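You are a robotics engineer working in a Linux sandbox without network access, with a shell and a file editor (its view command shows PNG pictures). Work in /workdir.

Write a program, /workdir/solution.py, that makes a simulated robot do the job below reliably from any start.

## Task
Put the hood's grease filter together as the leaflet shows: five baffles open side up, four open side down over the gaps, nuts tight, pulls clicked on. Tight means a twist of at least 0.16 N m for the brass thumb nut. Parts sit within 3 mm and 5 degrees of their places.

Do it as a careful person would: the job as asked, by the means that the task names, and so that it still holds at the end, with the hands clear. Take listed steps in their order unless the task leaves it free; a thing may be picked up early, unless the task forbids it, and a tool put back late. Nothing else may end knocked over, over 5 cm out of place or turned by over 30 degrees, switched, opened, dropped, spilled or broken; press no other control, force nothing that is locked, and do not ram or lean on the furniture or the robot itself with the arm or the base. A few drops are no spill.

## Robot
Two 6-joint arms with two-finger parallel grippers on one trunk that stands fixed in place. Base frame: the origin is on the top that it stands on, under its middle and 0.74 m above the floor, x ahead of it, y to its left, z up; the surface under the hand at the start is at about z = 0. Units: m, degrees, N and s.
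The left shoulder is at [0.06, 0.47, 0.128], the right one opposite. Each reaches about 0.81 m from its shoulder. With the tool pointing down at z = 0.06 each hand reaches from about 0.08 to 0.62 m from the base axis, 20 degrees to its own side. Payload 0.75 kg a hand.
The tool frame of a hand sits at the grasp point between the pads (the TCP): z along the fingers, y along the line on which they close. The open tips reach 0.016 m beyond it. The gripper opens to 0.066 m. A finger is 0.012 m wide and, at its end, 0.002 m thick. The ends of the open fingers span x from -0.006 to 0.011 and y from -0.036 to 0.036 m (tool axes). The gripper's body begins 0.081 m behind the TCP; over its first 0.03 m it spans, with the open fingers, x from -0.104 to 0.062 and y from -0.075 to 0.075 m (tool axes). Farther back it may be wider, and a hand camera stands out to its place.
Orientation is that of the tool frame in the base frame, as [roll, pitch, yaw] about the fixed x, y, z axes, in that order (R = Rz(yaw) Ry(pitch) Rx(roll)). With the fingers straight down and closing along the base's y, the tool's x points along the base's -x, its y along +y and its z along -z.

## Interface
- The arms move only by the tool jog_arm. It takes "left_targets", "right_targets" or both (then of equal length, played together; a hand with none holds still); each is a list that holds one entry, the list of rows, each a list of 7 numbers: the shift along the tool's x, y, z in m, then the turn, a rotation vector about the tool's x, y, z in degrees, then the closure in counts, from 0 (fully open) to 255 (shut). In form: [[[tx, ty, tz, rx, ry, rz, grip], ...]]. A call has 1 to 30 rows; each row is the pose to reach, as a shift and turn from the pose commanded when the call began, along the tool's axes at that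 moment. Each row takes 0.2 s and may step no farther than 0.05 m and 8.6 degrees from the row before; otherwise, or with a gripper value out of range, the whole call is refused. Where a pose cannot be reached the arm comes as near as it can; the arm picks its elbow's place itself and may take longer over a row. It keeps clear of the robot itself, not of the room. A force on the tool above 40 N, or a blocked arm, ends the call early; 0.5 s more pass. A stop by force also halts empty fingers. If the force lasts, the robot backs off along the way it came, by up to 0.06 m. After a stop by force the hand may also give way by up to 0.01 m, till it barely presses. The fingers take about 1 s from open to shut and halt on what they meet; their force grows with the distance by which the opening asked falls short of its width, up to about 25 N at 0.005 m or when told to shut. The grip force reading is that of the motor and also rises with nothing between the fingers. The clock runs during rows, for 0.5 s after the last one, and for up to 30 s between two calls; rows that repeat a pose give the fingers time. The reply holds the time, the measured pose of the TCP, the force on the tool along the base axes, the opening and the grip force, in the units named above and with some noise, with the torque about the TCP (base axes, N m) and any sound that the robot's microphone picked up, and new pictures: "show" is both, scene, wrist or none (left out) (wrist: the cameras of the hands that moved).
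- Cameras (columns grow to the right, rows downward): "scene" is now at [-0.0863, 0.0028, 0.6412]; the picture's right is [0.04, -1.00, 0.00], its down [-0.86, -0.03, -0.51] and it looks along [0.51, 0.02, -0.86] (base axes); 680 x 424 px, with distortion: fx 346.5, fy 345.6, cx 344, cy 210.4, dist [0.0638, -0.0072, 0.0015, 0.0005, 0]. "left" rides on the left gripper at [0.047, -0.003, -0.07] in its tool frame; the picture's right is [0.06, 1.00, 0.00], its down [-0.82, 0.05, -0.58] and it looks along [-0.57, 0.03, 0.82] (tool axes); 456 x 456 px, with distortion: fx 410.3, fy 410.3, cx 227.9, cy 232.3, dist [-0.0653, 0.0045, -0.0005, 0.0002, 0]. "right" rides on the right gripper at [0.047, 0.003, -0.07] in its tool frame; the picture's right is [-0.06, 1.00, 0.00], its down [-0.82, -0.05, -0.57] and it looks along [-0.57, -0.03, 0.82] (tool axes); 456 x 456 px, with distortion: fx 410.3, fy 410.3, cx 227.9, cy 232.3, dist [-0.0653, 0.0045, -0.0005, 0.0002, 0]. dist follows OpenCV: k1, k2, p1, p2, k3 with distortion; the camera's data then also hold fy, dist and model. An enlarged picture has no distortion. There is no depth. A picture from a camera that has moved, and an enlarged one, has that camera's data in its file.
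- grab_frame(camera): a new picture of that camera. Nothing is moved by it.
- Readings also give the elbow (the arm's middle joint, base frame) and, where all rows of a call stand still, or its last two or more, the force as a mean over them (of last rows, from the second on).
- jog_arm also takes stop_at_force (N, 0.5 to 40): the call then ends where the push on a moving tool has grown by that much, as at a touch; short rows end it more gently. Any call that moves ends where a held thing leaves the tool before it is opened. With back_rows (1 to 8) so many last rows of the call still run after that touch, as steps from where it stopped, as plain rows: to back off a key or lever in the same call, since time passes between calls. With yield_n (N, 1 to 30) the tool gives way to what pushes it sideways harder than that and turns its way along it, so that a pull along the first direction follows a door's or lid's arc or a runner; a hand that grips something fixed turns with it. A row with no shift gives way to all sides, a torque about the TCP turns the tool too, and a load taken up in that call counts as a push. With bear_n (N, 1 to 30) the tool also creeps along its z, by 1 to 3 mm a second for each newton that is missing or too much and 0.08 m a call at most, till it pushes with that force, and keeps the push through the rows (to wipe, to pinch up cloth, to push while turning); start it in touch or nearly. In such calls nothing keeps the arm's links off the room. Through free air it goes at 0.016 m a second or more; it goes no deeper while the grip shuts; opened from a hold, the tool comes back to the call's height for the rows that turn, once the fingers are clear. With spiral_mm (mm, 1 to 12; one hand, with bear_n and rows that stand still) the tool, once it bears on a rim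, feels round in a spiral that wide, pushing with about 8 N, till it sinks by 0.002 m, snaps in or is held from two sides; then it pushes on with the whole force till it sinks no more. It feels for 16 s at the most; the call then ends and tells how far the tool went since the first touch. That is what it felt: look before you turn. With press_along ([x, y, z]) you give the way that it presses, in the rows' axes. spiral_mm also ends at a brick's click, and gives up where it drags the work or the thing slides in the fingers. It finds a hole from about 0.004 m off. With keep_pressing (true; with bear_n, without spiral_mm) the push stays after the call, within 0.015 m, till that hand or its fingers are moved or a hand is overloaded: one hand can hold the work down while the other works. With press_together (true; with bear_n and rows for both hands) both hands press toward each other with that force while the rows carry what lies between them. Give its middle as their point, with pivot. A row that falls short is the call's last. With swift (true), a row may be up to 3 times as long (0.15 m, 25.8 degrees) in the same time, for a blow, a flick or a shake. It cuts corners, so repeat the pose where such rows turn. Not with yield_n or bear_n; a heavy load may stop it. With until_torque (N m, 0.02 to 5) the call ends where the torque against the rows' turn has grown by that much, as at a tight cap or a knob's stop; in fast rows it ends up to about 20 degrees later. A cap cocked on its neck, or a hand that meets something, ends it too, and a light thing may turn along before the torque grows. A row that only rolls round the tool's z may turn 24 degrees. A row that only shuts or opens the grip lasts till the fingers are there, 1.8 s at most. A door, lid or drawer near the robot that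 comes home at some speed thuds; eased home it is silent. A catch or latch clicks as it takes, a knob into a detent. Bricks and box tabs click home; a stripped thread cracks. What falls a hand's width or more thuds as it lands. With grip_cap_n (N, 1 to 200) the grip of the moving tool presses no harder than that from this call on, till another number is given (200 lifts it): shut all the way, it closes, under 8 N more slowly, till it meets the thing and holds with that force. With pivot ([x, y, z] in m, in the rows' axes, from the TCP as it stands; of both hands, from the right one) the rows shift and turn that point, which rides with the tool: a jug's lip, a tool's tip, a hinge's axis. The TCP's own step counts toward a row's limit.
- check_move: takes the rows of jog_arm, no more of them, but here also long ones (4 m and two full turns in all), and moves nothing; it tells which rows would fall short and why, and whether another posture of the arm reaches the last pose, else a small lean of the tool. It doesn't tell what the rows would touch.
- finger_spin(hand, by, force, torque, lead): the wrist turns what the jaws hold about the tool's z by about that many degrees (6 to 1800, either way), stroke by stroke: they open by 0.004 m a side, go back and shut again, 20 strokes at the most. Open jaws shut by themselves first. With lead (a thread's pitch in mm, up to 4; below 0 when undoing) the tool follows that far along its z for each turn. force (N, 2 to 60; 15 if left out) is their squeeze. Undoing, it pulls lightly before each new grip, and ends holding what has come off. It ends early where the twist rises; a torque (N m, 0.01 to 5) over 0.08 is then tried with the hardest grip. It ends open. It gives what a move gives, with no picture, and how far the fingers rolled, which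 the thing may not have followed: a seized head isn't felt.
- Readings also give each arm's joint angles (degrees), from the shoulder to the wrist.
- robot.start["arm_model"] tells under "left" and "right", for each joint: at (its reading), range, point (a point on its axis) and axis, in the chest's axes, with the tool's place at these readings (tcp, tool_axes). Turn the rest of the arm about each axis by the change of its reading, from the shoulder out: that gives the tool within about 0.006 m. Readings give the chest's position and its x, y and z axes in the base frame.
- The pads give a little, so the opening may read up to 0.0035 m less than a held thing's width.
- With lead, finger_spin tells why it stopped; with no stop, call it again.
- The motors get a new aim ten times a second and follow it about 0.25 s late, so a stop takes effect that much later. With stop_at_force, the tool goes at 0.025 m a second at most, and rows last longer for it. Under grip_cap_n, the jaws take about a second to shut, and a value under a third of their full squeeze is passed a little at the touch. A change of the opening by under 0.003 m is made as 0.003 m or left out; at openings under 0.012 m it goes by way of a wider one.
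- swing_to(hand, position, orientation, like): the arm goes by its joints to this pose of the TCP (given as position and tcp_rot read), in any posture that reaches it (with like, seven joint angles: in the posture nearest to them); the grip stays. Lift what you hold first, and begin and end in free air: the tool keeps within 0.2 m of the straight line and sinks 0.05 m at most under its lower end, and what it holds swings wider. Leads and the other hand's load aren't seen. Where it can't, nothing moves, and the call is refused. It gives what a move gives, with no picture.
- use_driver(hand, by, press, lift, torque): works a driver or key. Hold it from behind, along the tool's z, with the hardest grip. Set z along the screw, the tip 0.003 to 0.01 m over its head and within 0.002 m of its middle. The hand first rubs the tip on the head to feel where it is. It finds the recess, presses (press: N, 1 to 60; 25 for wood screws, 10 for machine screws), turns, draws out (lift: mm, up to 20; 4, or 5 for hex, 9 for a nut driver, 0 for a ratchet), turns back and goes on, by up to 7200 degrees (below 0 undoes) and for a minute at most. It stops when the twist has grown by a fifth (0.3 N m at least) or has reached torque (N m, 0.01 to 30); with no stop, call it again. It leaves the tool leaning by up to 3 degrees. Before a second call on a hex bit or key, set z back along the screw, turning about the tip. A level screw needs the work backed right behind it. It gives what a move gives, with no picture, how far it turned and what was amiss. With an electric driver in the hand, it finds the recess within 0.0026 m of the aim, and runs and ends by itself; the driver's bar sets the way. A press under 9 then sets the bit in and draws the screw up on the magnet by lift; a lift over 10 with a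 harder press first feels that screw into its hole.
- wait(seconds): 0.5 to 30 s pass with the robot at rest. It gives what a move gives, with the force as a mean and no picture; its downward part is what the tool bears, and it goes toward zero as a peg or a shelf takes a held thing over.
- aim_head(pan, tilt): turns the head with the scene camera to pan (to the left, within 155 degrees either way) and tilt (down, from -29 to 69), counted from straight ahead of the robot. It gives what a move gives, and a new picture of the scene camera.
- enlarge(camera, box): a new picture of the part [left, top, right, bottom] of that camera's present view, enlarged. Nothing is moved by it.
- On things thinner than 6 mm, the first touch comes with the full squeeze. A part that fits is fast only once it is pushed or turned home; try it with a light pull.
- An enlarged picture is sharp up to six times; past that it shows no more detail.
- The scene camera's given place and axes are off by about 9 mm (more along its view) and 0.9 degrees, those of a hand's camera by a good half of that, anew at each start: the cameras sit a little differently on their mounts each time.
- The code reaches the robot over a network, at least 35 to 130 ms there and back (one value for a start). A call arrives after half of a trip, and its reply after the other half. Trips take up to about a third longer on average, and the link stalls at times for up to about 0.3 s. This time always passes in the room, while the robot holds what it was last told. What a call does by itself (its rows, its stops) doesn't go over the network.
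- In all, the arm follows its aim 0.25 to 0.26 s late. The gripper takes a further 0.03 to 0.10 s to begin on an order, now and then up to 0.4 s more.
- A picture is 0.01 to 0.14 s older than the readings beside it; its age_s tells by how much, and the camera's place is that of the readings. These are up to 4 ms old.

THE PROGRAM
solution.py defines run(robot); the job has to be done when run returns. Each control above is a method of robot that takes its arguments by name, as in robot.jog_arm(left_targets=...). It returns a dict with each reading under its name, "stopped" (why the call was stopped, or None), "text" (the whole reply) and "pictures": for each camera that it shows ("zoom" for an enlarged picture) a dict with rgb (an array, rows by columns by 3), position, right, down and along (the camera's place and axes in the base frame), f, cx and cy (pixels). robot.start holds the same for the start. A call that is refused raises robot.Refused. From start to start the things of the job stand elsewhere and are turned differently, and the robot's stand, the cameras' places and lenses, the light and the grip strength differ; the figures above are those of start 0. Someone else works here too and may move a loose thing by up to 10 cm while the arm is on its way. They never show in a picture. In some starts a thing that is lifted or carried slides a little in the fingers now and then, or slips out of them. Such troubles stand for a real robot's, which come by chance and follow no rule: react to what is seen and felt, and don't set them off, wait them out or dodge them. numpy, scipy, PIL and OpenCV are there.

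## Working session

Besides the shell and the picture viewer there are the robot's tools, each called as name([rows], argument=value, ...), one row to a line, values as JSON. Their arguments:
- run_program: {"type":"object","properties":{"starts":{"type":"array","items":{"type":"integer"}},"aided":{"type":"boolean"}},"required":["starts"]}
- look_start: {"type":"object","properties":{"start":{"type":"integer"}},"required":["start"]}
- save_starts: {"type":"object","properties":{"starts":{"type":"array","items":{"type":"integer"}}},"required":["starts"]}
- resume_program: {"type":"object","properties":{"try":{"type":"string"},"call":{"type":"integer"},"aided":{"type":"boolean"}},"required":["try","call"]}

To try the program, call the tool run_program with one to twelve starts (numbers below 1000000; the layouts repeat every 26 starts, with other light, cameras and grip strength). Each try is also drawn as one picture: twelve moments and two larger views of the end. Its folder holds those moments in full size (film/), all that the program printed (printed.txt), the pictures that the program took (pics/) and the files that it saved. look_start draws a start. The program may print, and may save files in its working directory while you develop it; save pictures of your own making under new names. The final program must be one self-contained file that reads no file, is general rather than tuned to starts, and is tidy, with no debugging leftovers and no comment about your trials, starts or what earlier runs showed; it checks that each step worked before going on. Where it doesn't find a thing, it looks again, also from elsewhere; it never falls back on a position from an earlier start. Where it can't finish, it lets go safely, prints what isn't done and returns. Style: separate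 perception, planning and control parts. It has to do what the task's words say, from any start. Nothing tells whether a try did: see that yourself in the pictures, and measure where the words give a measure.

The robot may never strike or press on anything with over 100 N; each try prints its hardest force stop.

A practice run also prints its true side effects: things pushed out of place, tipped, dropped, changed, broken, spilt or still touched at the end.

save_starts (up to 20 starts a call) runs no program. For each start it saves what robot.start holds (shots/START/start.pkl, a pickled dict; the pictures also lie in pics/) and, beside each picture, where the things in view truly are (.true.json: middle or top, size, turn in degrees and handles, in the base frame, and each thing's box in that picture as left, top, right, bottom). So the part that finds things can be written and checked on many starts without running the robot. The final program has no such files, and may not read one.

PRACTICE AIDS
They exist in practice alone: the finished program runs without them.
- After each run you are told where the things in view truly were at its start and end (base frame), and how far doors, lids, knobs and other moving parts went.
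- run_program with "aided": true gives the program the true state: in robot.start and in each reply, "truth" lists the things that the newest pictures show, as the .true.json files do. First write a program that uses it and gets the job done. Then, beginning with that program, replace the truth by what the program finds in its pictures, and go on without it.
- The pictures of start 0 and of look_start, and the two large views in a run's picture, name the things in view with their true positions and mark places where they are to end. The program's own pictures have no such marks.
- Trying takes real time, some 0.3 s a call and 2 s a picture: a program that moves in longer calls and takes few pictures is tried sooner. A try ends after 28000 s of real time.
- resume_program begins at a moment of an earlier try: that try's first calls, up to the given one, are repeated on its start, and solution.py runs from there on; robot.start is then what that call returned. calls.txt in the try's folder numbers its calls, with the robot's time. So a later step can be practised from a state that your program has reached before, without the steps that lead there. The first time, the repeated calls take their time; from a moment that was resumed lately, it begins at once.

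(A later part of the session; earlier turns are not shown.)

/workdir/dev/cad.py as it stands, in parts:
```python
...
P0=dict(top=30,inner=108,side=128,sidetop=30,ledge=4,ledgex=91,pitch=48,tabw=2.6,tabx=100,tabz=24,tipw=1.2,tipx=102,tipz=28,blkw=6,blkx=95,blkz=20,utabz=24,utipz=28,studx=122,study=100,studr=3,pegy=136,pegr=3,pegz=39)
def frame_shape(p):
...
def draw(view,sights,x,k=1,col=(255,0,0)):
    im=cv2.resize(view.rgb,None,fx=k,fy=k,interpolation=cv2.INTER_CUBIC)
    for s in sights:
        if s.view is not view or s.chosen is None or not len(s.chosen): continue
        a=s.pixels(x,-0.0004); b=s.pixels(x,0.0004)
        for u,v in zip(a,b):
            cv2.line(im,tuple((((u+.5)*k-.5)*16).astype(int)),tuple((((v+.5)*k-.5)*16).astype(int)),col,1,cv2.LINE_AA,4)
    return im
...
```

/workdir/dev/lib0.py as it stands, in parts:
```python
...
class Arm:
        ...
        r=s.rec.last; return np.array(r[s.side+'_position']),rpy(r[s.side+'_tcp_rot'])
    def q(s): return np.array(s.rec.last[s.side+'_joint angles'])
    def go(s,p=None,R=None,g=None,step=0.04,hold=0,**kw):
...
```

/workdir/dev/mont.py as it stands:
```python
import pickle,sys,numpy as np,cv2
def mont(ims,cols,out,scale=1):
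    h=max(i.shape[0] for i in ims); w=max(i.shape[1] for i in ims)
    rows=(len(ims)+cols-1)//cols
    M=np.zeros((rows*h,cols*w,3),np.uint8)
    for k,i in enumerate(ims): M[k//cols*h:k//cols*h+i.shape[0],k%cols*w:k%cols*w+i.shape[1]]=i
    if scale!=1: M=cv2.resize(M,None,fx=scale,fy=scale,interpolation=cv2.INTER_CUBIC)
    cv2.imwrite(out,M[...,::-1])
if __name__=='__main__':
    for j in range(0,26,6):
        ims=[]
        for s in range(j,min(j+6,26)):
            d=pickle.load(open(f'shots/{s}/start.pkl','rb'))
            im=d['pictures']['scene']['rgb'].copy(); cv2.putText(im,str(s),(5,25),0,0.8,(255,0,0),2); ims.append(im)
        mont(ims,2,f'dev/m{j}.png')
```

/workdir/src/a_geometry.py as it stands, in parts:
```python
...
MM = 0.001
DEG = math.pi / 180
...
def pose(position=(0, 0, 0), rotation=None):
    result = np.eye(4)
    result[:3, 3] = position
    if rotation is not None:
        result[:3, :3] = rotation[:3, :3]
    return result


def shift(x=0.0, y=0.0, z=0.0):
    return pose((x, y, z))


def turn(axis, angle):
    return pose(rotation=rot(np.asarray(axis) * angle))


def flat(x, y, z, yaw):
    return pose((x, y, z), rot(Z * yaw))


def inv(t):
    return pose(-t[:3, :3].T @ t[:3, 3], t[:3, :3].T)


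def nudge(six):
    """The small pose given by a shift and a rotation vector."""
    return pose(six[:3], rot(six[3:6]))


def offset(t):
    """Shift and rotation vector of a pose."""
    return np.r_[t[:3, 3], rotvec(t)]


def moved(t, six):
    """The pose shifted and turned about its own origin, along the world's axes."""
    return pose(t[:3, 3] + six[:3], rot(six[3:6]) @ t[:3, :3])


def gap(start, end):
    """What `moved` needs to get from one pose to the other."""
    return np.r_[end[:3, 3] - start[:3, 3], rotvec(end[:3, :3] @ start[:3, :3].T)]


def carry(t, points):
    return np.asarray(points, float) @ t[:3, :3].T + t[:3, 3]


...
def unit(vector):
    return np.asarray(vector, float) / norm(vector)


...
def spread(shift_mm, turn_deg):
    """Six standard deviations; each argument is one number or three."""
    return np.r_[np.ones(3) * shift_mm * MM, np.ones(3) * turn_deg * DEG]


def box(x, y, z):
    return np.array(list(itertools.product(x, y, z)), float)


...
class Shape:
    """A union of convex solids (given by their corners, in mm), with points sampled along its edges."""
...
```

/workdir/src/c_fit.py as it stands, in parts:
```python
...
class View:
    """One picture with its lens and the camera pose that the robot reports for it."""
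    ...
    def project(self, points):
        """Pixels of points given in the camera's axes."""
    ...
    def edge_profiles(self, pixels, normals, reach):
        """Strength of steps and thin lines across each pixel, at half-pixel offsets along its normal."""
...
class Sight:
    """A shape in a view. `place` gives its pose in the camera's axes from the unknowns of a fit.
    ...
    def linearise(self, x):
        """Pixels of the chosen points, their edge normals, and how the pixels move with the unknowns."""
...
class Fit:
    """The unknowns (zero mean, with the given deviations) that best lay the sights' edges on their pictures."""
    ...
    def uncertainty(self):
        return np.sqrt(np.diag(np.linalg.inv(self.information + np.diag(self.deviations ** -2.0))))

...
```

View /workdir/dev/a.png

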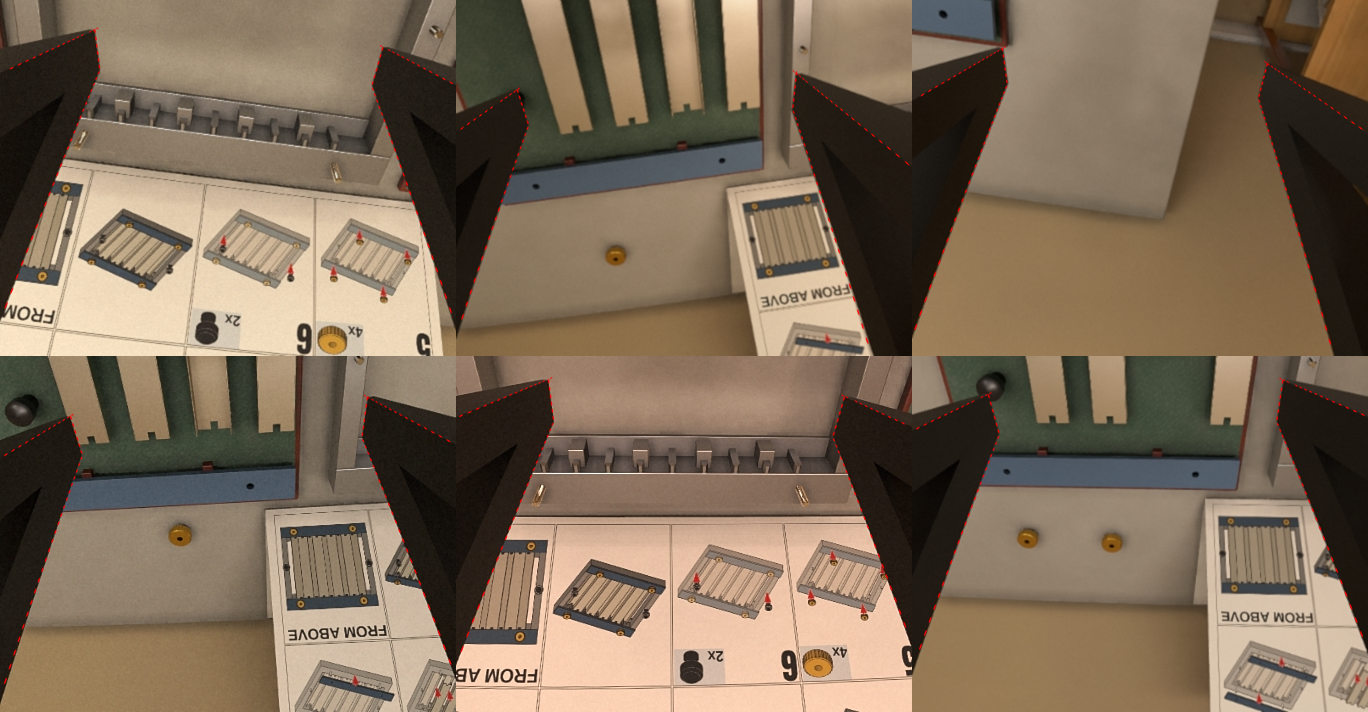

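```bash
cd /workdir; cat > dev/cad3.py <<'E'
exec(open('/workdir/dev/cad.py').read().split("if __name__")[0])
from mont import mont
import json
Ms=pickle.load(open('dev/mounts.pkl','rb'))
P0.update(top=28,inner=106,side=126,sidetop=28,ledge=4,ledgex=89,tabw=2.6,tabx=99.5,tabz=25,tipw=1.1,tipx=101,tipz=28,blkw=6,blkx=91,blkz=22,utabz=25,utipz=28,studx=121,study=100,pegy=135,pegz=38)
try: P0.update(json.load(open('dev/p.json')))
except Exception: pass
F=frame_shape(P0)
def baffle_shape(t=1.0,nw=3.75,nd=8):
    return Shape([box((-105,105),(s*(16-t),s*16),(-7,7)) for s in (1,-1)]+[box((-105,105),(s*nw,s*(16-t)),(-7,-7+t)) for s in (1,-1)]+[box((nd-105,105-nd),(-nw,nw),(-7,-7+t))])
B=baffle_shape()
BAR=Shape([box((-144,144),(-18,18),(-3,3))],holes=[(s*100,0,3*f,4,f) for s in (1,-1) for f in (1,-1)])
def finger(w):
    return Shape([[(x,s*(w/2+y),z) for z,x0,x1,t in ((16,-2.2,8.4,1),(-50,-13,23,18)) for x in (x0,x1) for y in (0,t)] for s in (1,-1)])
FG=finger(66)
mount={'left':Ms['left']@nudge(np.array([-1.2,4,.25,-3.2,-10.1,-7.7])/1000),'right':Ms['right']@nudge(np.array([4.9,-3.9,-2.75,9.6,13.4,10.2])/1000)}
things=[(F,shift(.37,.07,0))]
for x,y,up in [(0.33,0.511,0),(0.33,0.453,0),(0.33,0.395,1),(0.33,0.337,0),(0.33,0.279,1),(0.323,-0.12,0),(0.3232,-0.176,1),(0.3234,-0.232,0),(0.3236,-0.288,0)]:
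    things.append((B,shift(x,y,.016)@turn(X,0 if up else math.pi)))
things+=[(BAR,flat(.493,.395,.021,math.pi/2)),(BAR,flat(.486,-.245,.021,math.pi/2))]
log=pickle.load(open('runs/006_start0/log.pkl','rb'))
shots=[(kw['camera'],View(r['pictures'][kw['camera']]),log[i-1][2]) for i,(n,kw,r) in enumerate(log) if n=='grab_frame']
def sights(c,v,T0):
    return [Sight(v,S,lambda x,W=W: inv(T0@nudge(x))@W,[(FG,lambda x: inv(mount[c]),1.5*MM)]) for S,W in things]
if __name__=='__main__':
    out=[];ims=[]
    for c,v,r in shots:
        t=time.time(); T0=v.reported@inv(Ms[c])@mount[c]
        ss=sights(c,v,T0); f=Fit(ss,spread(10,2.5)); f=Fit(ss,spread(10,2.5),start=f.x)
        out.append((c,T0@nudge(f.x),f.information,f.support)); 
        g=gap(v.reported@inv(Ms[c]),T0@nudge(f.x)@inv(mount[c]))
        print(c[0],round(f.support,2),(g[:3]*1000).round(0),(g[3:]/DEG).round(1),(f.uncertainty[:3]*1000).max().round(1),end=' | ' if len(out)%2 else '\n')
        ims.append(draw(v,ss,f.x))
    pickle.dump(out,open('dev/poses.pkl','wb'))
    mont(ims[:3]+ims[32:35],3,'dev/a.png')
E
time python3 dev/cad3.py
```

```text
l 0.82 [-1. -3.  1.] [ 0.3 -0.1  5.2] 0.6 | l 0.74 [-5. -2.  1.] [-2.9  2.4  4.8] 0.6
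l 0.62 [ 0. -3.  5.] [0.4 0.4 5.6] 0.4 | l 0.85 [-1. -2.  6.] [-2.2  2.9  5. ] 0.7
l 0.75 [-3. -2. -1.] [-2.  -0.6  5.2] 0.6 | l 0.81 [-3. -4.  1.] [-2.8  0.1  5.6] 0.6
l 0.78 [-4. -2. -0.] [-1.3 -0.5  4.6] 0.9 | l 0.84 [-5. -3.  2.] [-2.   0.2  5.2] 0.5
l 0.8 [2. 5. 1.] [-0.1 -0.5  5.7] 0.6 | l 0.65 [18.  4. -2.] [-1.9  0.5  4.3] 0.9
l 0.78 [-3. -3.  2.] [-2.2  1.3  5.2] 1.0 | l 0.84 [-4. -3. -1.] [-0.2 -0.5  4.8] 0.6
l 0.79 [ 2. -3.  1.] [-0.8  0.2  5.4] 1.2 | l 0.84 [ 1. -0.  2.] [-1.2 -1.5  5.3] 1.0
l 0.87 [-4. -4.  3.] [-1.6  1.1  5.4] 0.4 | l 0.77 [ 1. -5.  6.] [-0.3  2.6  5.7] 1.8
l 0.88 [-1. -1. -0.] [-2.4 -2.4  4.9] 0.6 | l 0.8 [-8. -3.  0.] [-2.4  0.1  5.3] 0.6
l 0.8 [-4. -5.  0.] [-2.5 -0.1  5.2] 0.9 | l 0.77 [ 0. -2.  2.] [0.2 0.8 4.6] 1.2
l 0.83 [-2. -4. -0.] [-1.8 -0.9  5.2] 0.5 | l 0.82 [-7. -3. -0.] [-3.   0.4  5.1] 0.4
l 0.79 [-7. -3. -0.] [-2.9 -0.   5.2] 0.5 | l 0.79 [ 2. -3.  5.] [-2.3  3.   5.7] 0.9
l 0.79 [-7. -3.  2.] [-2.   1.3  5.1] 0.6 | l 0.8 [-5. -3. -1.] [-1.7 -0.9  4.7] 0.7
l 0.85 [-1. -2. -3.] [-0.7 -2.6  3.9] 1.4 | l 0.73 [-2. -2. -2.] [-0.2 -2.1  4.4] 0.9
l 0.82 [-4. -0. -2.] [-2.4 -1.5  3.8] 0.7 | l 0.83 [-5. -1. -3.] [-0.7 -2.6  3.5] 0.9
l 0.78 [-4. -1. -2.] [-0.6 -2.4  4.2] 0.6 | l 0.86 [-0. -2. -3.] [-0.5 -2.3  4.5] 1.1
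r 0.63 [-15.   3.   3.] [ 4.3  4.  -5.7] 0.5 | r 0.75 [-10.   2.  -3.] [ 6.5  1.5 -4.4] 0.9
r 0.82 [-4.  7.  7.] [ 6.3  1.8 -6.4] 1.0 | r 0.72 [-10.   2.  10.] [ 3.   6.1 -4. ] 1.1
r 0.76 [-5.  2.  5.] [ 6.8  3.2 -5.4] 0.4 | r 0.76 [-9.  9.  5.] [ 4.4  4.4 -6.3] 0.6
r 0.73 [-13.   4.  -2.] [ 5.9  2.5 -4.4] 0.7 | r 0.77 [-5. 10. 11.] [ 4.6  3.6 -7.2] 0.3
r 0.75 [-2.  4. 10.] [ 6.   2.4 -4.9] 1.0 | r 0.74 [-0.  1. 11.] [ 6.4  3.8 -6.4] 0.6
r 0.78 [-13.  -2.  -0.] [ 4.4  4.9 -4. ] 0.4 | r 0.73 [-6.  5. 12.] [ 4.9  3.6 -5. ] 0.7
r 0.8 [-11.   4.  -1.] [ 6.1  2.3 -5.9] 0.7 | r 0.8 [-8. 10.  6.] [ 4.9  3.5 -5.6] 1.1
r 0.81 [-10.  -0.   3.] [ 3.9  6.6 -3.7] 0.5 | r 0.81 [-5.  3. -2.] [ 7.7 -0.4 -5.3] 0.9
r 0.77 [-4. 11.  6.] [ 5.3  1.4 -6.6] 0.8 | r 0.79 [-10.   2.  -3.] [ 7.5  1.8 -5.5] 0.6
r 0.85 [-11.   8.   3.] [ 5.6  2.7 -6. ] 0.5 | r 0.73 [-13.   2.   2.] [ 4.1  4.6 -4.5] 0.5
r 0.77 [-12.   7.   4.] [ 4.6  4.  -5.8] 0.4 | r 0.51 [14.  3. 12.] [ 6.3  1.3 -7.8] 0.7
r 0.79 [-13.   1.  -1.] [ 4.2  4.1 -3.7] 0.5 | r 0.81 [-7.  5. -3.] [ 7.   0.6 -4.2] 1.1
r 0.75 [-11.   5.   3.] [ 5.2  3.3 -4.4] 0.9 | r 0.84 [1. 6. 2.] [ 6.3 -1.3 -6.4] 1.1
r 0.74 [-12.   0.  -5.] [ 5.6  2.6 -3.5] 1.2 | r 0.69 [-17.  -1.  -2.] [ 5.1  2.1 -3.4] 1.5
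r 0.75 [-13.  -5. -10.] [ 5.8  2.9 -5.2] 0.7 | r 0.75 [-10.  -3.  -8.] [ 5.8  3.1 -3.2] 0.9
r 0.74 [-10.  -3. -10.] [ 6.8  2.2 -4. ] 1.3 | r 0.76 [-12.  -2.  -9.] [ 6.   2.6 -4.5] 0.9
real	0m23.807s
user	0m44.793s
sys	0m1.059s
```

View /workdir/dev/a.png

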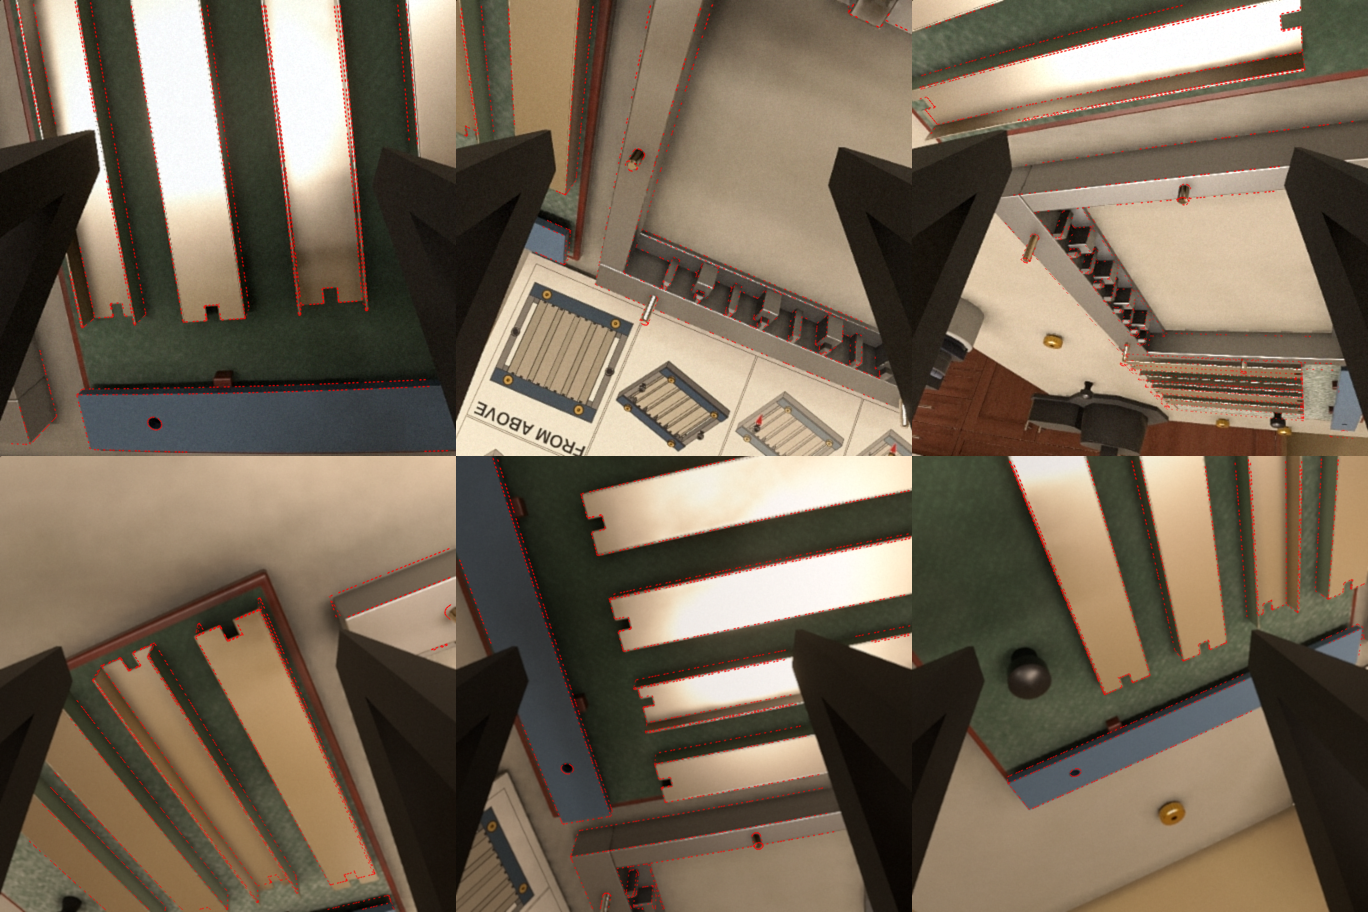

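```bash
cd /workdir; cat > dev/armfit.py <<'E'
exec(open('/workdir/dev/cad3.py').read().split("if __name__")[0])
np.set_printoptions(suppress=True,linewidth=200)
start=log[0][2]
class Kin:
    def __init__(s,start,c):
        m=start['arm_model'][c]; k=[0,1,3,4,5,6]; s.at=np.radians(m['at'])[k]
        s.pt=np.array(m['point'])[k]+[0,0,0.128]; s.ax=np.array([unit(a) for a in np.array(m['axis'])[k]])
        s.tool=pose(np.array(m['tcp'])+[0,0,.128],Rotation.from_matrix(np.array(m['tool_axes']).T).as_matrix())
    def fk(s,q,full=False):
        T=np.eye(4); pts=[];axs=[]
        for p,a,d in zip(s.pt,s.ax,q-s.at):
            pts.append(carry(T,p)); axs.append(T[:3,:3]@a); R=rot(a*d); T=T@pose(p-R@p,R)
        return (T@s.tool,np.array(pts),np.array(axs)) if full else T@s.tool
    def ik(s,T,q):
        q=q.copy()
        for _ in range(8):
            C,p,a=s.fk(q,True); J=np.vstack([np.cross(a,C[:3,3]-p).T,a.T]); q+=np.linalg.solve(J.T@J+1e-8*np.eye(6),J.T@gap(C,T))
        return q
    def levers(s,q):
        T,p,a=s.fk(q,True)
        com=[(1,(p[1]+p[2])/2),(2,(p[2]+p[4])/2),(4,p[4]*.5+T[:3,3]*.5)]
        return np.array([[np.cross(c-p[j],-Z)@a[j]*(j<=l or (l==4)) for j in range(6)] for l,c in com])
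if __name__=='__main__':
  poses=pickle.load(open('dev/poses.pkl','rb'))
  for side in SIDES:
    K=Kin(start,side); D=[]
    for (c,v,r),(c2,T,I,sup) in zip(shots,poses):
        if c!=side: continue
        q=np.radians(r[c+' joint angles' if 0 else c+'_joint angles'])[[0,1,3,4,5,6]]
        qc=K.ik(r['cmd'] and pose(r['cmd'][1],r['cmd'][2]),q)
        D.append((q,v.reported,T,I,sup,qc))
    a=np.array([offset(inv(K.fk(d[0]))@d[1]) for d in D]); print('mount',(a.mean(0)*1000).round(1),(a.std(0)*1000).round(2))
    M=nudge(a.mean(0)); Q=np.array([K.ik(d[1]@inv(M),d[0]) for d in D])
    cnt=Q/(2*np.pi/4096); print('quant',np.abs(np.exp(2j*np.pi*cnt).mean(0)).round(2), 'q-read',((Q-[d[0] for d in D]).std(0)/DEG).round(3))
    Lv=np.array([K.levers(q) for q in Q]); E=Q-np.array([d[5] for d in D])
    tau=np.einsum('nlj,l->nj',Lv,[0.8,0.9,0.9])*9.8
    for j in range(6):
        A=np.c_[np.ones(len(Q)),tau[:,j]]; co=np.linalg.lstsq(A,E[:,j]/DEG,rcond=None)[0]; print(' joint',j,'tau',tau[:,j].mean().round(2),tau[:,j].std().round(2),'fit',co.round(3),'resid',np.sort(E[:,j]/DEG-A@co).round(2)[::4])
    for name,use in (('off',[0]),('off+grav',[0,1]),('off+grav+base',[0,1,2]),('+sgn',[0,1,3]),('+gain',[0,1,4]),('+cyc',[0,1,5]),('all',[0,1,2,3,4,5])):
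        def model(z,i):
            q=Q[i]; z=z.reshape(-1,6); dq=z[1]+(1 in use)*z[2]*tau[i]+(3 in use)*z[4]*np.tanh(-E[i]/(.1*DEG))+(4 in use)*z[5]*(q-Q.mean(0))+(5 in use)*(z[6]*np.sin(q)+z[7]*np.cos(q))
            return nudge(z[3]*(2 in use))@K.fk(q+dq)@M@nudge(z[0])
        def res(z):
            r=[]
            for i,d in enumerate(D):
                if d[4]<0.7: continue
                C=np.linalg.inv(d[3])+np.diag(spread(.5,.1)**2); r.append(np.linalg.cholesky(np.linalg.inv(C)).T@offset(inv(d[2])@model(z,i)))
            return np.r_[np.concatenate(r),z[:6]/spread(4,.4),z[6:]/np.repeat([.1,.03,.01,.01,.02,.02,.02],6)]
        s=least_squares(res,np.zeros(48),loss='soft_l1',x_scale=.01,max_nfev=15)
        R=np.array([gap(model(s.x,i),d[2]) for i,d in enumerate(D) if d[4]>=.7]); z=s.x.reshape(-1,6)
        print(name,'rms mm',(R[:,:3].std(0)*1000).round(1),'deg',(R[:,3:].std(0)/DEG).round(2),'mount',(z[0]*1000).round(1),'off',(z[1]/DEG).round(2),*[(z[u+1]/DEG).round(2) for u in use[1:]])
E
time python3 dev/armfit.py
```

```text
Traceback (most recent call last):
  File "/workdir/dev/armfit.py", line 1, in <module>
    exec(open('/workdir/dev/cad3.py').read().split("if __name__")[0])
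    ~~~~^^^^^^^^^^^^^^^^^^^^^^^^^^^^^^^^^^^^^^^^^^^^^^^^^^^^^^^^^^^^^
  File "<string>", line 1
    exec(open('/workdir/dev/cad.py').read().split("
                                                  ^
SyntaxError: unterminated string literal (detected at line 1)

real	0m0.031s
user	0m0.031s
sys	0m0.000s
```

```bash
cd /workdir; sed -i "1s/.*/exec(open('\/workdir\/dev\/cad3.py').read().rsplit('\\\\nif __name__',1)[0])/" dev/armfit.py; head -1 dev/armfit.py; export OMP_NUM_THREADS=1; time python3 dev/armfit.py
```

```text
exec(open('/workdir/dev/cad3.py').read().rsplit('\nif __name__',1)[0])
mount [  47.4   -2.7  -69.9 -488.8 -462.4 1459.7] [0.39 0.29 0.22 1.11 1.72 1.  ]
quant [0.15 0.12 0.03 0.26 0.24 0.2 ] q-read [0.054 0.057 0.06  0.05  0.066 0.057]
 joint 0 tau 0.0 0.0 fit [-0.013  0.   ] resid [-0.54 -0.19 -0.09 -0.05  0.05  0.07  0.1   0.21]
 joint 1 tau 5.21 1.92 fit [ 0.609 -0.011] resid [-0.6  -0.52 -0.43 -0.23 -0.14  0.01  0.3   0.78]
 joint 2 tau 3.75 0.21 fit [-0.196  0.205] resid [-0.71 -0.58 -0.42 -0.27  0.03  0.26  0.4   0.64]
 joint 3 tau 0.06 0.2 fit [0.034 0.499] resid [-0.31 -0.22 -0.14 -0.06  0.04  0.11  0.16  0.2 ]
 joint 4 tau -0.14 0.19 fit [0.017 0.633] resid [-0.48 -0.3  -0.16 -0.07  0.05  0.09  0.18  0.34]
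 joint 5 tau -0.0 0.0 fit [  -0.048 -565.769] resid [-0.49 -0.21 -0.16 -0.09  0.07  0.11  0.18  0.28]
off rms mm [2.1 1.6 1.2] deg [0.21 0.35 0.1 ] mount [-1.1  3.4 -0.8  2.3 -8.2 -4.8] off [-0.36 -0.59  0.56  1.96 -1.    4.77]
off+grav rms mm [2.1 1.6 1. ] deg [0.21 0.36 0.1 ] mount [-0.9  3.3 -0.4  3.  -8.5 -4.9] off [-0.34 -0.75  1.85  1.91 -0.85  4.79] [ 0.    0.03 -0.37  0.46  0.42  0.  ]
off+grav+base rms mm [1.5 0.7 0.9] deg [0.19 0.33 0.1 ] mount [-1.7  4.3  0.4  3.6 -7.  -4.2] off [-0.34  0.14 -0.15  1.9  -0.7   4.68] [ 0.   -0.01 -0.08 -0.04  0.13 -0.01] [-0.21  0.09  0.04 -0.14  0.    0.1 ]
+sgn rms mm [2.1 1.6 1. ] deg [0.2  0.36 0.09] mount [-0.9  3.4 -0.6  2.7 -8.4 -4.9] off [-0.35 -0.8   1.94  1.92 -0.88  4.78] [-0.    0.03 -0.39  0.34  0.32  0.  ] [ 0.01 -0.06 -0.01 -0.06 -0.03 -0.05]
+gain rms mm [1.8 1.2 0.9] deg [0.21 0.36 0.2 ] mount [-1.1  3.1  0.8  3.3 -8.7 -4.9] off [-0.42 -0.04  1.35  1.9  -0.64  4.71] [-0.   -0.12 -0.27  0.39  0.44  0.  ] [ 0.41  0.8  -0.22 -0.09 -0.11  0.07]
+cyc rms mm [1.8 1.2 0.9] deg [0.21 0.36 0.18] mount [-1.2  3.2  0.5  3.3 -8.5 -4.9] off [-0.34 -0.19  1.52  1.99 -0.81  4.7 ] [-0.   -0.09 -0.29  0.31  0.39  0.01] [ 0.32  0.6  -0.   -0.1   0.1   0.07]
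all rms mm [1.5 0.7 0.8] deg [0.19 0.33 0.08] mount [-1.9  4.4  0.   3.2 -3.5 -8.5] off [-0.15  0.56  0.07  2.08 -0.6   4.33] [ 0.   -0.04 -0.14  0.19  0.27 -0.  ] [-0.22  0.07  0.02 -0.13  0.01  0.11] [-0.02 -0.05  0.01  0.    0.01 -0.03] [ 0.25  0.14 -0.27  0.12  0.08 -0.06] [-0.34 -0.12  0.04  0.14 -0.14  0.06]
mount [  47.     2.5  -70.  -468.2 -496.9 1574.8] [0.44 0.3  0.27 1.35 1.49 0.85]
quant [0.06 0.14 0.07 0.19 0.13 0.38] q-read [0.04  0.081 0.107 0.06  0.065 0.074]
 joint 0 tau 0.0 0.0 fit [-0.039  0.   ] resid [-0.24 -0.12 -0.09 -0.06 -0.03  0.04  0.11  0.15]
 joint 1 tau 6.26 1.49 fit [ 1.632 -0.135] resid [-0.76 -0.46 -0.39 -0.37 -0.12  0.15  0.37  0.92]
 joint 2 tau 3.77 0.17 fit [-0.453  0.231] resid [-0.84 -0.48 -0.31 -0.18 -0.1   0.23  0.33  0.45]
 joint 3 tau 0.06 0.22 fit [-0.13   0.845] resid [-0.3  -0.23 -0.19 -0.07  0.04  0.09  0.15  0.21]
 joint 4 tau -0.1 0.16 fit [0.163 0.606] resid [-0.73 -0.2  -0.14 -0.07  0.02  0.1   0.2   0.27]
 joint 5 tau 0.0 0.0 fit [  -0.041 -683.509] resid [-0.45 -0.19 -0.15 -0.08 -0.03  0.09  0.14  0.26]
off rms mm [2.6 2.  2. ] deg [0.17 0.28 0.16] mount [ 5.9 -7.1 -2.7  2.4  5.2  3.2] off [-2.05 -1.46  1.18  6.95 -1.39  2.11]
off+grav rms mm [2.7 2.  1.7] deg [0.26 0.34 0.13] mount [ 5.6 -7.5 -2.1  5.   7.3  0.5] off [-2.02 -2.07  3.03  6.87 -1.3   2.39] [-0.    0.08 -0.49  0.9   0.68  0.01]
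off+grav+base rms mm [1.  0.7 1.2] deg [0.13 0.23 0.09] mount [ 7.  -4.7 -3.8  4.1 -3.6 11.6] off [-1.19  0.64 -0.88  6.73 -0.79  1.55] [ 0.   -0.04 -0.05 -0.21 -0.14  0.  ] [-0.05 -0.28  0.02  0.47  0.   -0.83]
+sgn rms mm [2.7 2.  1.7] deg [0.25 0.34 0.13] mount [ 5.8 -7.4 -2.1  4.6  5.8  2.9] off [-2.02 -2.03  2.89  6.84 -1.33  2.23] [-0.    0.07 -0.45  1.    0.53  0.01] [ 0.   -0.   -0.04  0.04 -0.03 -0.  ]
+gain rms mm [1.6 1.2 1.8] deg [0.33 0.38 0.27] mount [ 6.8 -7.4 -0.3  7.3 -4.1 17.9] off [-2.   -0.59  0.57  6.78 -1.29  1.24] [-0.   -0.21  0.19  0.74  0.1   0.  ] [ 0.91  1.09 -0.83 -0.4  -0.69  0.05]
+cyc rms mm [1.6 1.2 1.6] deg [0.29 0.36 0.26] mount [ 5.8 -7.6 -0.7  7.   5.4  2.8] off [-1.94  0.55 -0.6   7.3  -0.53  2.23] [ 0.   -0.79  0.51  1.22 -1.16  0.01] [ 0.53  4.94 -0.07  0.05 -1.02  0.06]
all rms mm [1.1 0.5 1.1] deg [0.18 0.27 0.11] mount [ 7.4 -4.5 -3.9  4.2 -6.4 16.3] off [-0.75  0.19 -0.01  3.55 -0.4   1.12] [-0.   -0.03 -0.21  0.17 -0.08 -0.  ] [-0.12 -0.23 -0.04  0.43  0.19 -0.77] [-0.01 -0.01 -0.02  0.06 -0.02 -0.02] [ 0.03 -0.14 -0.24  0.   -0.14  0.02] [-0.42 -0.12 -0.22 -0.2  -0.37  0.02]
real	0m51.036s
user	0m50.806s
sys	0m0.220s
```

```bash
cd /workdir; cat > dev/cad4.py <<'E'
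exec(open('/workdir/dev/cad3.py').read().rsplit('\nif __name__',1)[0])
np.set_printoptions(suppress=True,linewidth=200)
poses=pickle.load(open('dev/poses.pkl','rb'))
from collections import defaultdict
acc=defaultdict(list)
def collect(s,x):
    if len(s.chosen)<4: return
    px,n,_=s.linearise(x); o,st=s.view.edge_profiles(px,n,4); k=(st*np.exp(-.5*(o/4)**2)).argmax(1); m=o[k]; a=st[np.arange(len(k)),k]
    P=s.shape.points[s.chosen]; T=s.shape.tangents[s.chosen]; C=s.place(x)
    J=np.stack([((s.view.project(carry(C,P+e*1e-4))-px)*n).sum(1)*10 for e in np.eye(3)],1)
    for p,t,j,mm,aa,kind in zip(P,T,J,m,a,s.shape.kind[s.chosen]):
        if aa<0.06 or kind==1: continue
        ax=np.abs(t).argmax()
        p=p*1000; sg=np.where(p<0,-1,1.); sg[2]=1; q=p*sg
        name={id(F):'F',id(B):'B',id(BAR):'R'}[id(s.shape)]
        if kind==2:
            r=p[:2]-[100*sg[0],0]; acc[('R','hole')].append((np.r_[j[0]*sg[0],j[1],j[:2]@unit(r)],mm)); continue
        if abs(t[ax])<0.999: continue
        if name=='F' and 88<q[0]<106.5 and q[1]<104 and q[2]>3.9 and not(ax==1 and (abs(q[0]-106)<.1 and (abs(q[2]-4)<.1 or abs(q[2]-P0['top'])<.1) or abs(q[0]-P0['ledgex'])<.1)):
            k=round(p[1]/24); d=p[1]-24*k; sg[1]=np.sign(d); q[1]=abs(d); name='Fu' if k%2 else 'Fl'
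        q[ax]=-1; j=j*sg; j[ax]=0
        acc[(name,*q.round(1))].append((j,mm))
for (c,v,r),(c2,T,I,sup) in zip(shots,poses):
    if sup<0.72: continue
    for S,W in things:
        s=Sight(v,S,lambda x,W=W: inv(T@nudge(x[:6]))@W,[(FG,lambda x: inv(mount[c]),1.5*MM)])
        f=Fit([s],spread(1.0,.3),search=False)
        if f.support>.6: collect(s,f.x)
log5=pickle.load(open('runs/005_start0/log.pkl','rb'))
for n,ids in ((93,(96,97)),(104,(107,108)),(98,(100,101,102,103))):
    def view(i,c):
        p=json.load(open(f'runs/005_start0/pics/{i:03d}_{c}.json')); p['rgb']=cv2.imread(f'runs/005_start0/pics/{i:03d}_{c}.png')[...,::-1]; return View(p)
    vs=[view(n,'left')]+[view(i,'zoom') for i in ids]; T0=moved(vs[0].reported@inv(Ms['left']),np.r_[-.004,-.003,0,-.035,0,.09])@mount['left']
    ss=[Sight(v,F,lambda x: inv(T0@nudge(x))@things[0][1],[(FG,lambda x: inv(mount['left']),1.5*MM)]) for v in vs]
    f=Fit(ss[:1],spread(5,1.5)); f=Fit(ss,spread(5,1.5),search=False,start=f.x); print(n,f.support)
    for s in ss[1:]: collect(s,f.x)
    if n==93: im=[draw(v,ss,f.x,1.5)[:330] for v in vs[1:]]
    if n==104: im+=[draw(v,ss,f.x,1.5)[270:600] for v in vs[1:]]
mont(im,2,'dev/a.png')
for k,v in sorted(acc.items(),key=str):
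    if len(v)<25: continue
    J=np.array([a for a,b in v]); m=np.array([b for a,b in v]); d=np.zeros(3)
    for _ in range(6):
        w=1/(1+((m-J@d)/.8)**2); H=J.T@(J*w[:,None])/len(v)*25+np.eye(3); d=np.linalg.solve(H,J.T@(w*m)/len(v)*25)
    print(*k,'n',len(v),'->',d.round(2),'sd',np.sqrt(np.diag(np.linalg.inv(H))).round(1))
E
export OMP_NUM_THREADS=1; time python3 dev/cad4.py
```

```text
93 0.7320867724323274
104 0.7397262191264371
98 0.7672078932124905
B -1.0 15.0 -6.0 n 4340 -> [ 0.    0.72 -0.6 ] sd [1.  0.2 0.5]
B -1.0 15.0 7.0 n 6564 -> [ 0.    0.89 -0.03] sd [1.  0.1 0.3]
B -1.0 16.0 -7.0 n 15255 -> [0.   0.07 0.02] sd [1.  0.1 0.3]
B -1.0 16.0 7.0 n 12337 -> [0.   0.02 0.01] sd [1.  0.2 0.4]
B -1.0 3.8 -6.0 n 849 -> [ 0.   -0.36 -0.19] sd [1.  0.2 0.4]
B -1.0 3.8 -7.0 n 1084 -> [ 0.   -0.53  0.  ] sd [1.  0.2 0.3]
B 105.0 -1.0 -6.0 n 550 -> [0.01 0.   0.04] sd [0.2 1.  0.4]
B 105.0 -1.0 -7.0 n 1422 -> [0.01 0.   0.03] sd [0.2 1.  0.4]
B 105.0 -1.0 7.0 n 187 -> [-0.28  0.   -0.33] sd [0.2 1.  0.6]
B 105.0 15.0 -1.0 n 312 -> [-0.19  0.25  0.  ] sd [0.2 0.3 1. ]
B 105.0 16.0 -1.0 n 757 -> [-0.09 -0.51  0.  ] sd [0.3 0.3 1. ]
B 105.0 3.8 -1.0 n 201 -> [-0.21  0.16  0.  ] sd [0.3 0.3 1. ]
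B 97.0 -1.0 -6.0 n 259 -> [0.22 0.   0.11] sd [0.2 1.  0.4]
B 97.0 -1.0 -7.0 n 446 -> [0.3  0.   0.03] sd [0.2 1.  0.4]
B 97.0 3.8 -1.0 n 66 -> [ 0.16 -0.28  0.  ] sd [0.3 0.2 1. ]
F -1.0 126.0 0.0 n 582 -> [0.   0.22 0.01] sd [1.  0.2 0.4]
F -1.0 126.0 28.0 n 1630 -> [ 0.    0.44 -0.23] sd [1.  0.2 0.3]
F -1.0 126.0 4.0 n 71 -> [ 0.   -0.13  0.09] sd [1.  0.2 0.4]
F -1.0 144.0 0.0 n 1356 -> [0.   0.24 0.4 ] sd [1.  0.3 0.5]
F -1.0 144.0 28.0 n 2108 -> [ 0.   -0.18 -0.13] sd [1.  0.2 0.3]
F 106.0 -1.0 28.0 n 1069 -> [ 0.86  0.   -0.31] sd [0.2 1.  0.2]
F 106.0 -1.0 4.0 n 430 -> [0.13 0.   0.12] sd [0.2 1.  0.2]
F 106.0 126.0 -1.0 n 73 -> [1.19 0.7  0.  ] sd [0.4 0.2 1. ]
F 136.0 -1.0 0.0 n 185 -> [-0.21  0.   -0.63] sd [0.2 1.  0.7]
F 136.0 -1.0 28.0 n 978 -> [-0.02  0.   -0.04] sd [0.1 1.  0.2]
F 136.0 144.0 -1.0 n 146 -> [-0.13  0.02  0.  ] sd [0.3 0.3 1. ]
F 89.0 -1.0 0.0 n 1015 -> [ 0.28  0.   -0.22] sd [0.3 1.  0.3]
F 89.0 -1.0 4.0 n 1293 -> [-0.2   0.    0.09] sd [0.2 1.  0.2]
Fl -1.0 1.1 28.0 n 290 -> [0.   0.09 0.23] sd [1.  0.1 0.3]
Fl -1.0 2.6 4.0 n 133 -> [ 0.   -0.    0.03] sd [1.  0.2 0.5]
Fl 101.0 -1.0 28.0 n 82 -> [-0.51  0.    0.6 ] sd [0.2 1.  0.3]
Fl 106.0 2.6 -1.0 n 369 -> [ 0.79 -0.06  0.  ] sd [0.3 0.2 1. ]
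Fl 99.5 -1.0 4.0 n 131 -> [-0.37  0.   -0.06] sd [0.2 1.  0.3]
Fl 99.5 2.6 -1.0 n 805 -> [-0.48  0.17  0.  ] sd [0.2 0.1 1. ]
Fu -1.0 1.1 28.0 n 219 -> [0.   0.09 0.17] sd [1.  0.1 0.3]
Fu -1.0 2.6 22.0 n 152 -> [ 0.    0.03 -0.23] sd [1.  0.2 0.4]
Fu -1.0 6.0 22.0 n 624 -> [ 0.   -0.24 -0.61] sd [1.  0.1 0.3]
Fu -1.0 6.0 4.0 n 329 -> [ 0.   -0.28  0.19] sd [1.  0.2 0.4]
Fu 101.0 -1.0 28.0 n 68 -> [-0.6   0.    0.41] sd [0.2 1.  0.3]
Fu 106.0 -1.0 22.0 n 106 -> [ 0.25  0.   -0.36] sd [0.3 1.  0.4]
Fu 106.0 2.6 -1.0 n 69 -> [ 1.33 -0.25  0.  ] sd [0.4 0.2 1. ]
Fu 106.0 6.0 -1.0 n 255 -> [ 0.39 -0.26  0.  ] sd [0.4 0.2 1. ]
Fu 91.0 -1.0 22.0 n 285 -> [ 0.02  0.   -0.22] sd [0.1 1.  0.2]
Fu 91.0 -1.0 4.0 n 228 -> [-0.12  0.   -0.78] sd [0.3 1.  0.3]
Fu 91.0 6.0 -1.0 n 639 -> [ 0.02 -0.08  0.  ] sd [0.2 0.1 1. ]
Fu 99.5 -1.0 22.0 n 108 -> [-0.36  0.   -0.3 ] sd [0.2 1.  0.3]
Fu 99.5 2.6 -1.0 n 157 -> [-0.49  0.17  0.  ] sd [0.2 0.2 1. ]
R hole n 532 -> [ 0.05  0.09 -0.65] sd [0.3 0.3 0.2]
R -1.0 18.0 -3.0 n 2094 -> [ 0.   -0.68 -0.47] sd [1.  0.4 0.5]
R -1.0 18.0 3.0 n 3616 -> [ 0.    0.19 -0.04] sd [1.  0.2 0.3]
R 144.0 -1.0 -3.0 n 167 -> [-0.09  0.    0.13] sd [0.2 1.  0.5]
R 144.0 -1.0 3.0 n 467 -> [ 0.08  0.   -0.15] sd [0.2 1.  0.3]
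R 144.0 18.0 -1.0 n 130 -> [ 0.05 -0.33  0.  ] sd [0.3 0.3 1. ]
real	0m10.159s
user	0m9.898s
sys	0m0.308s
```

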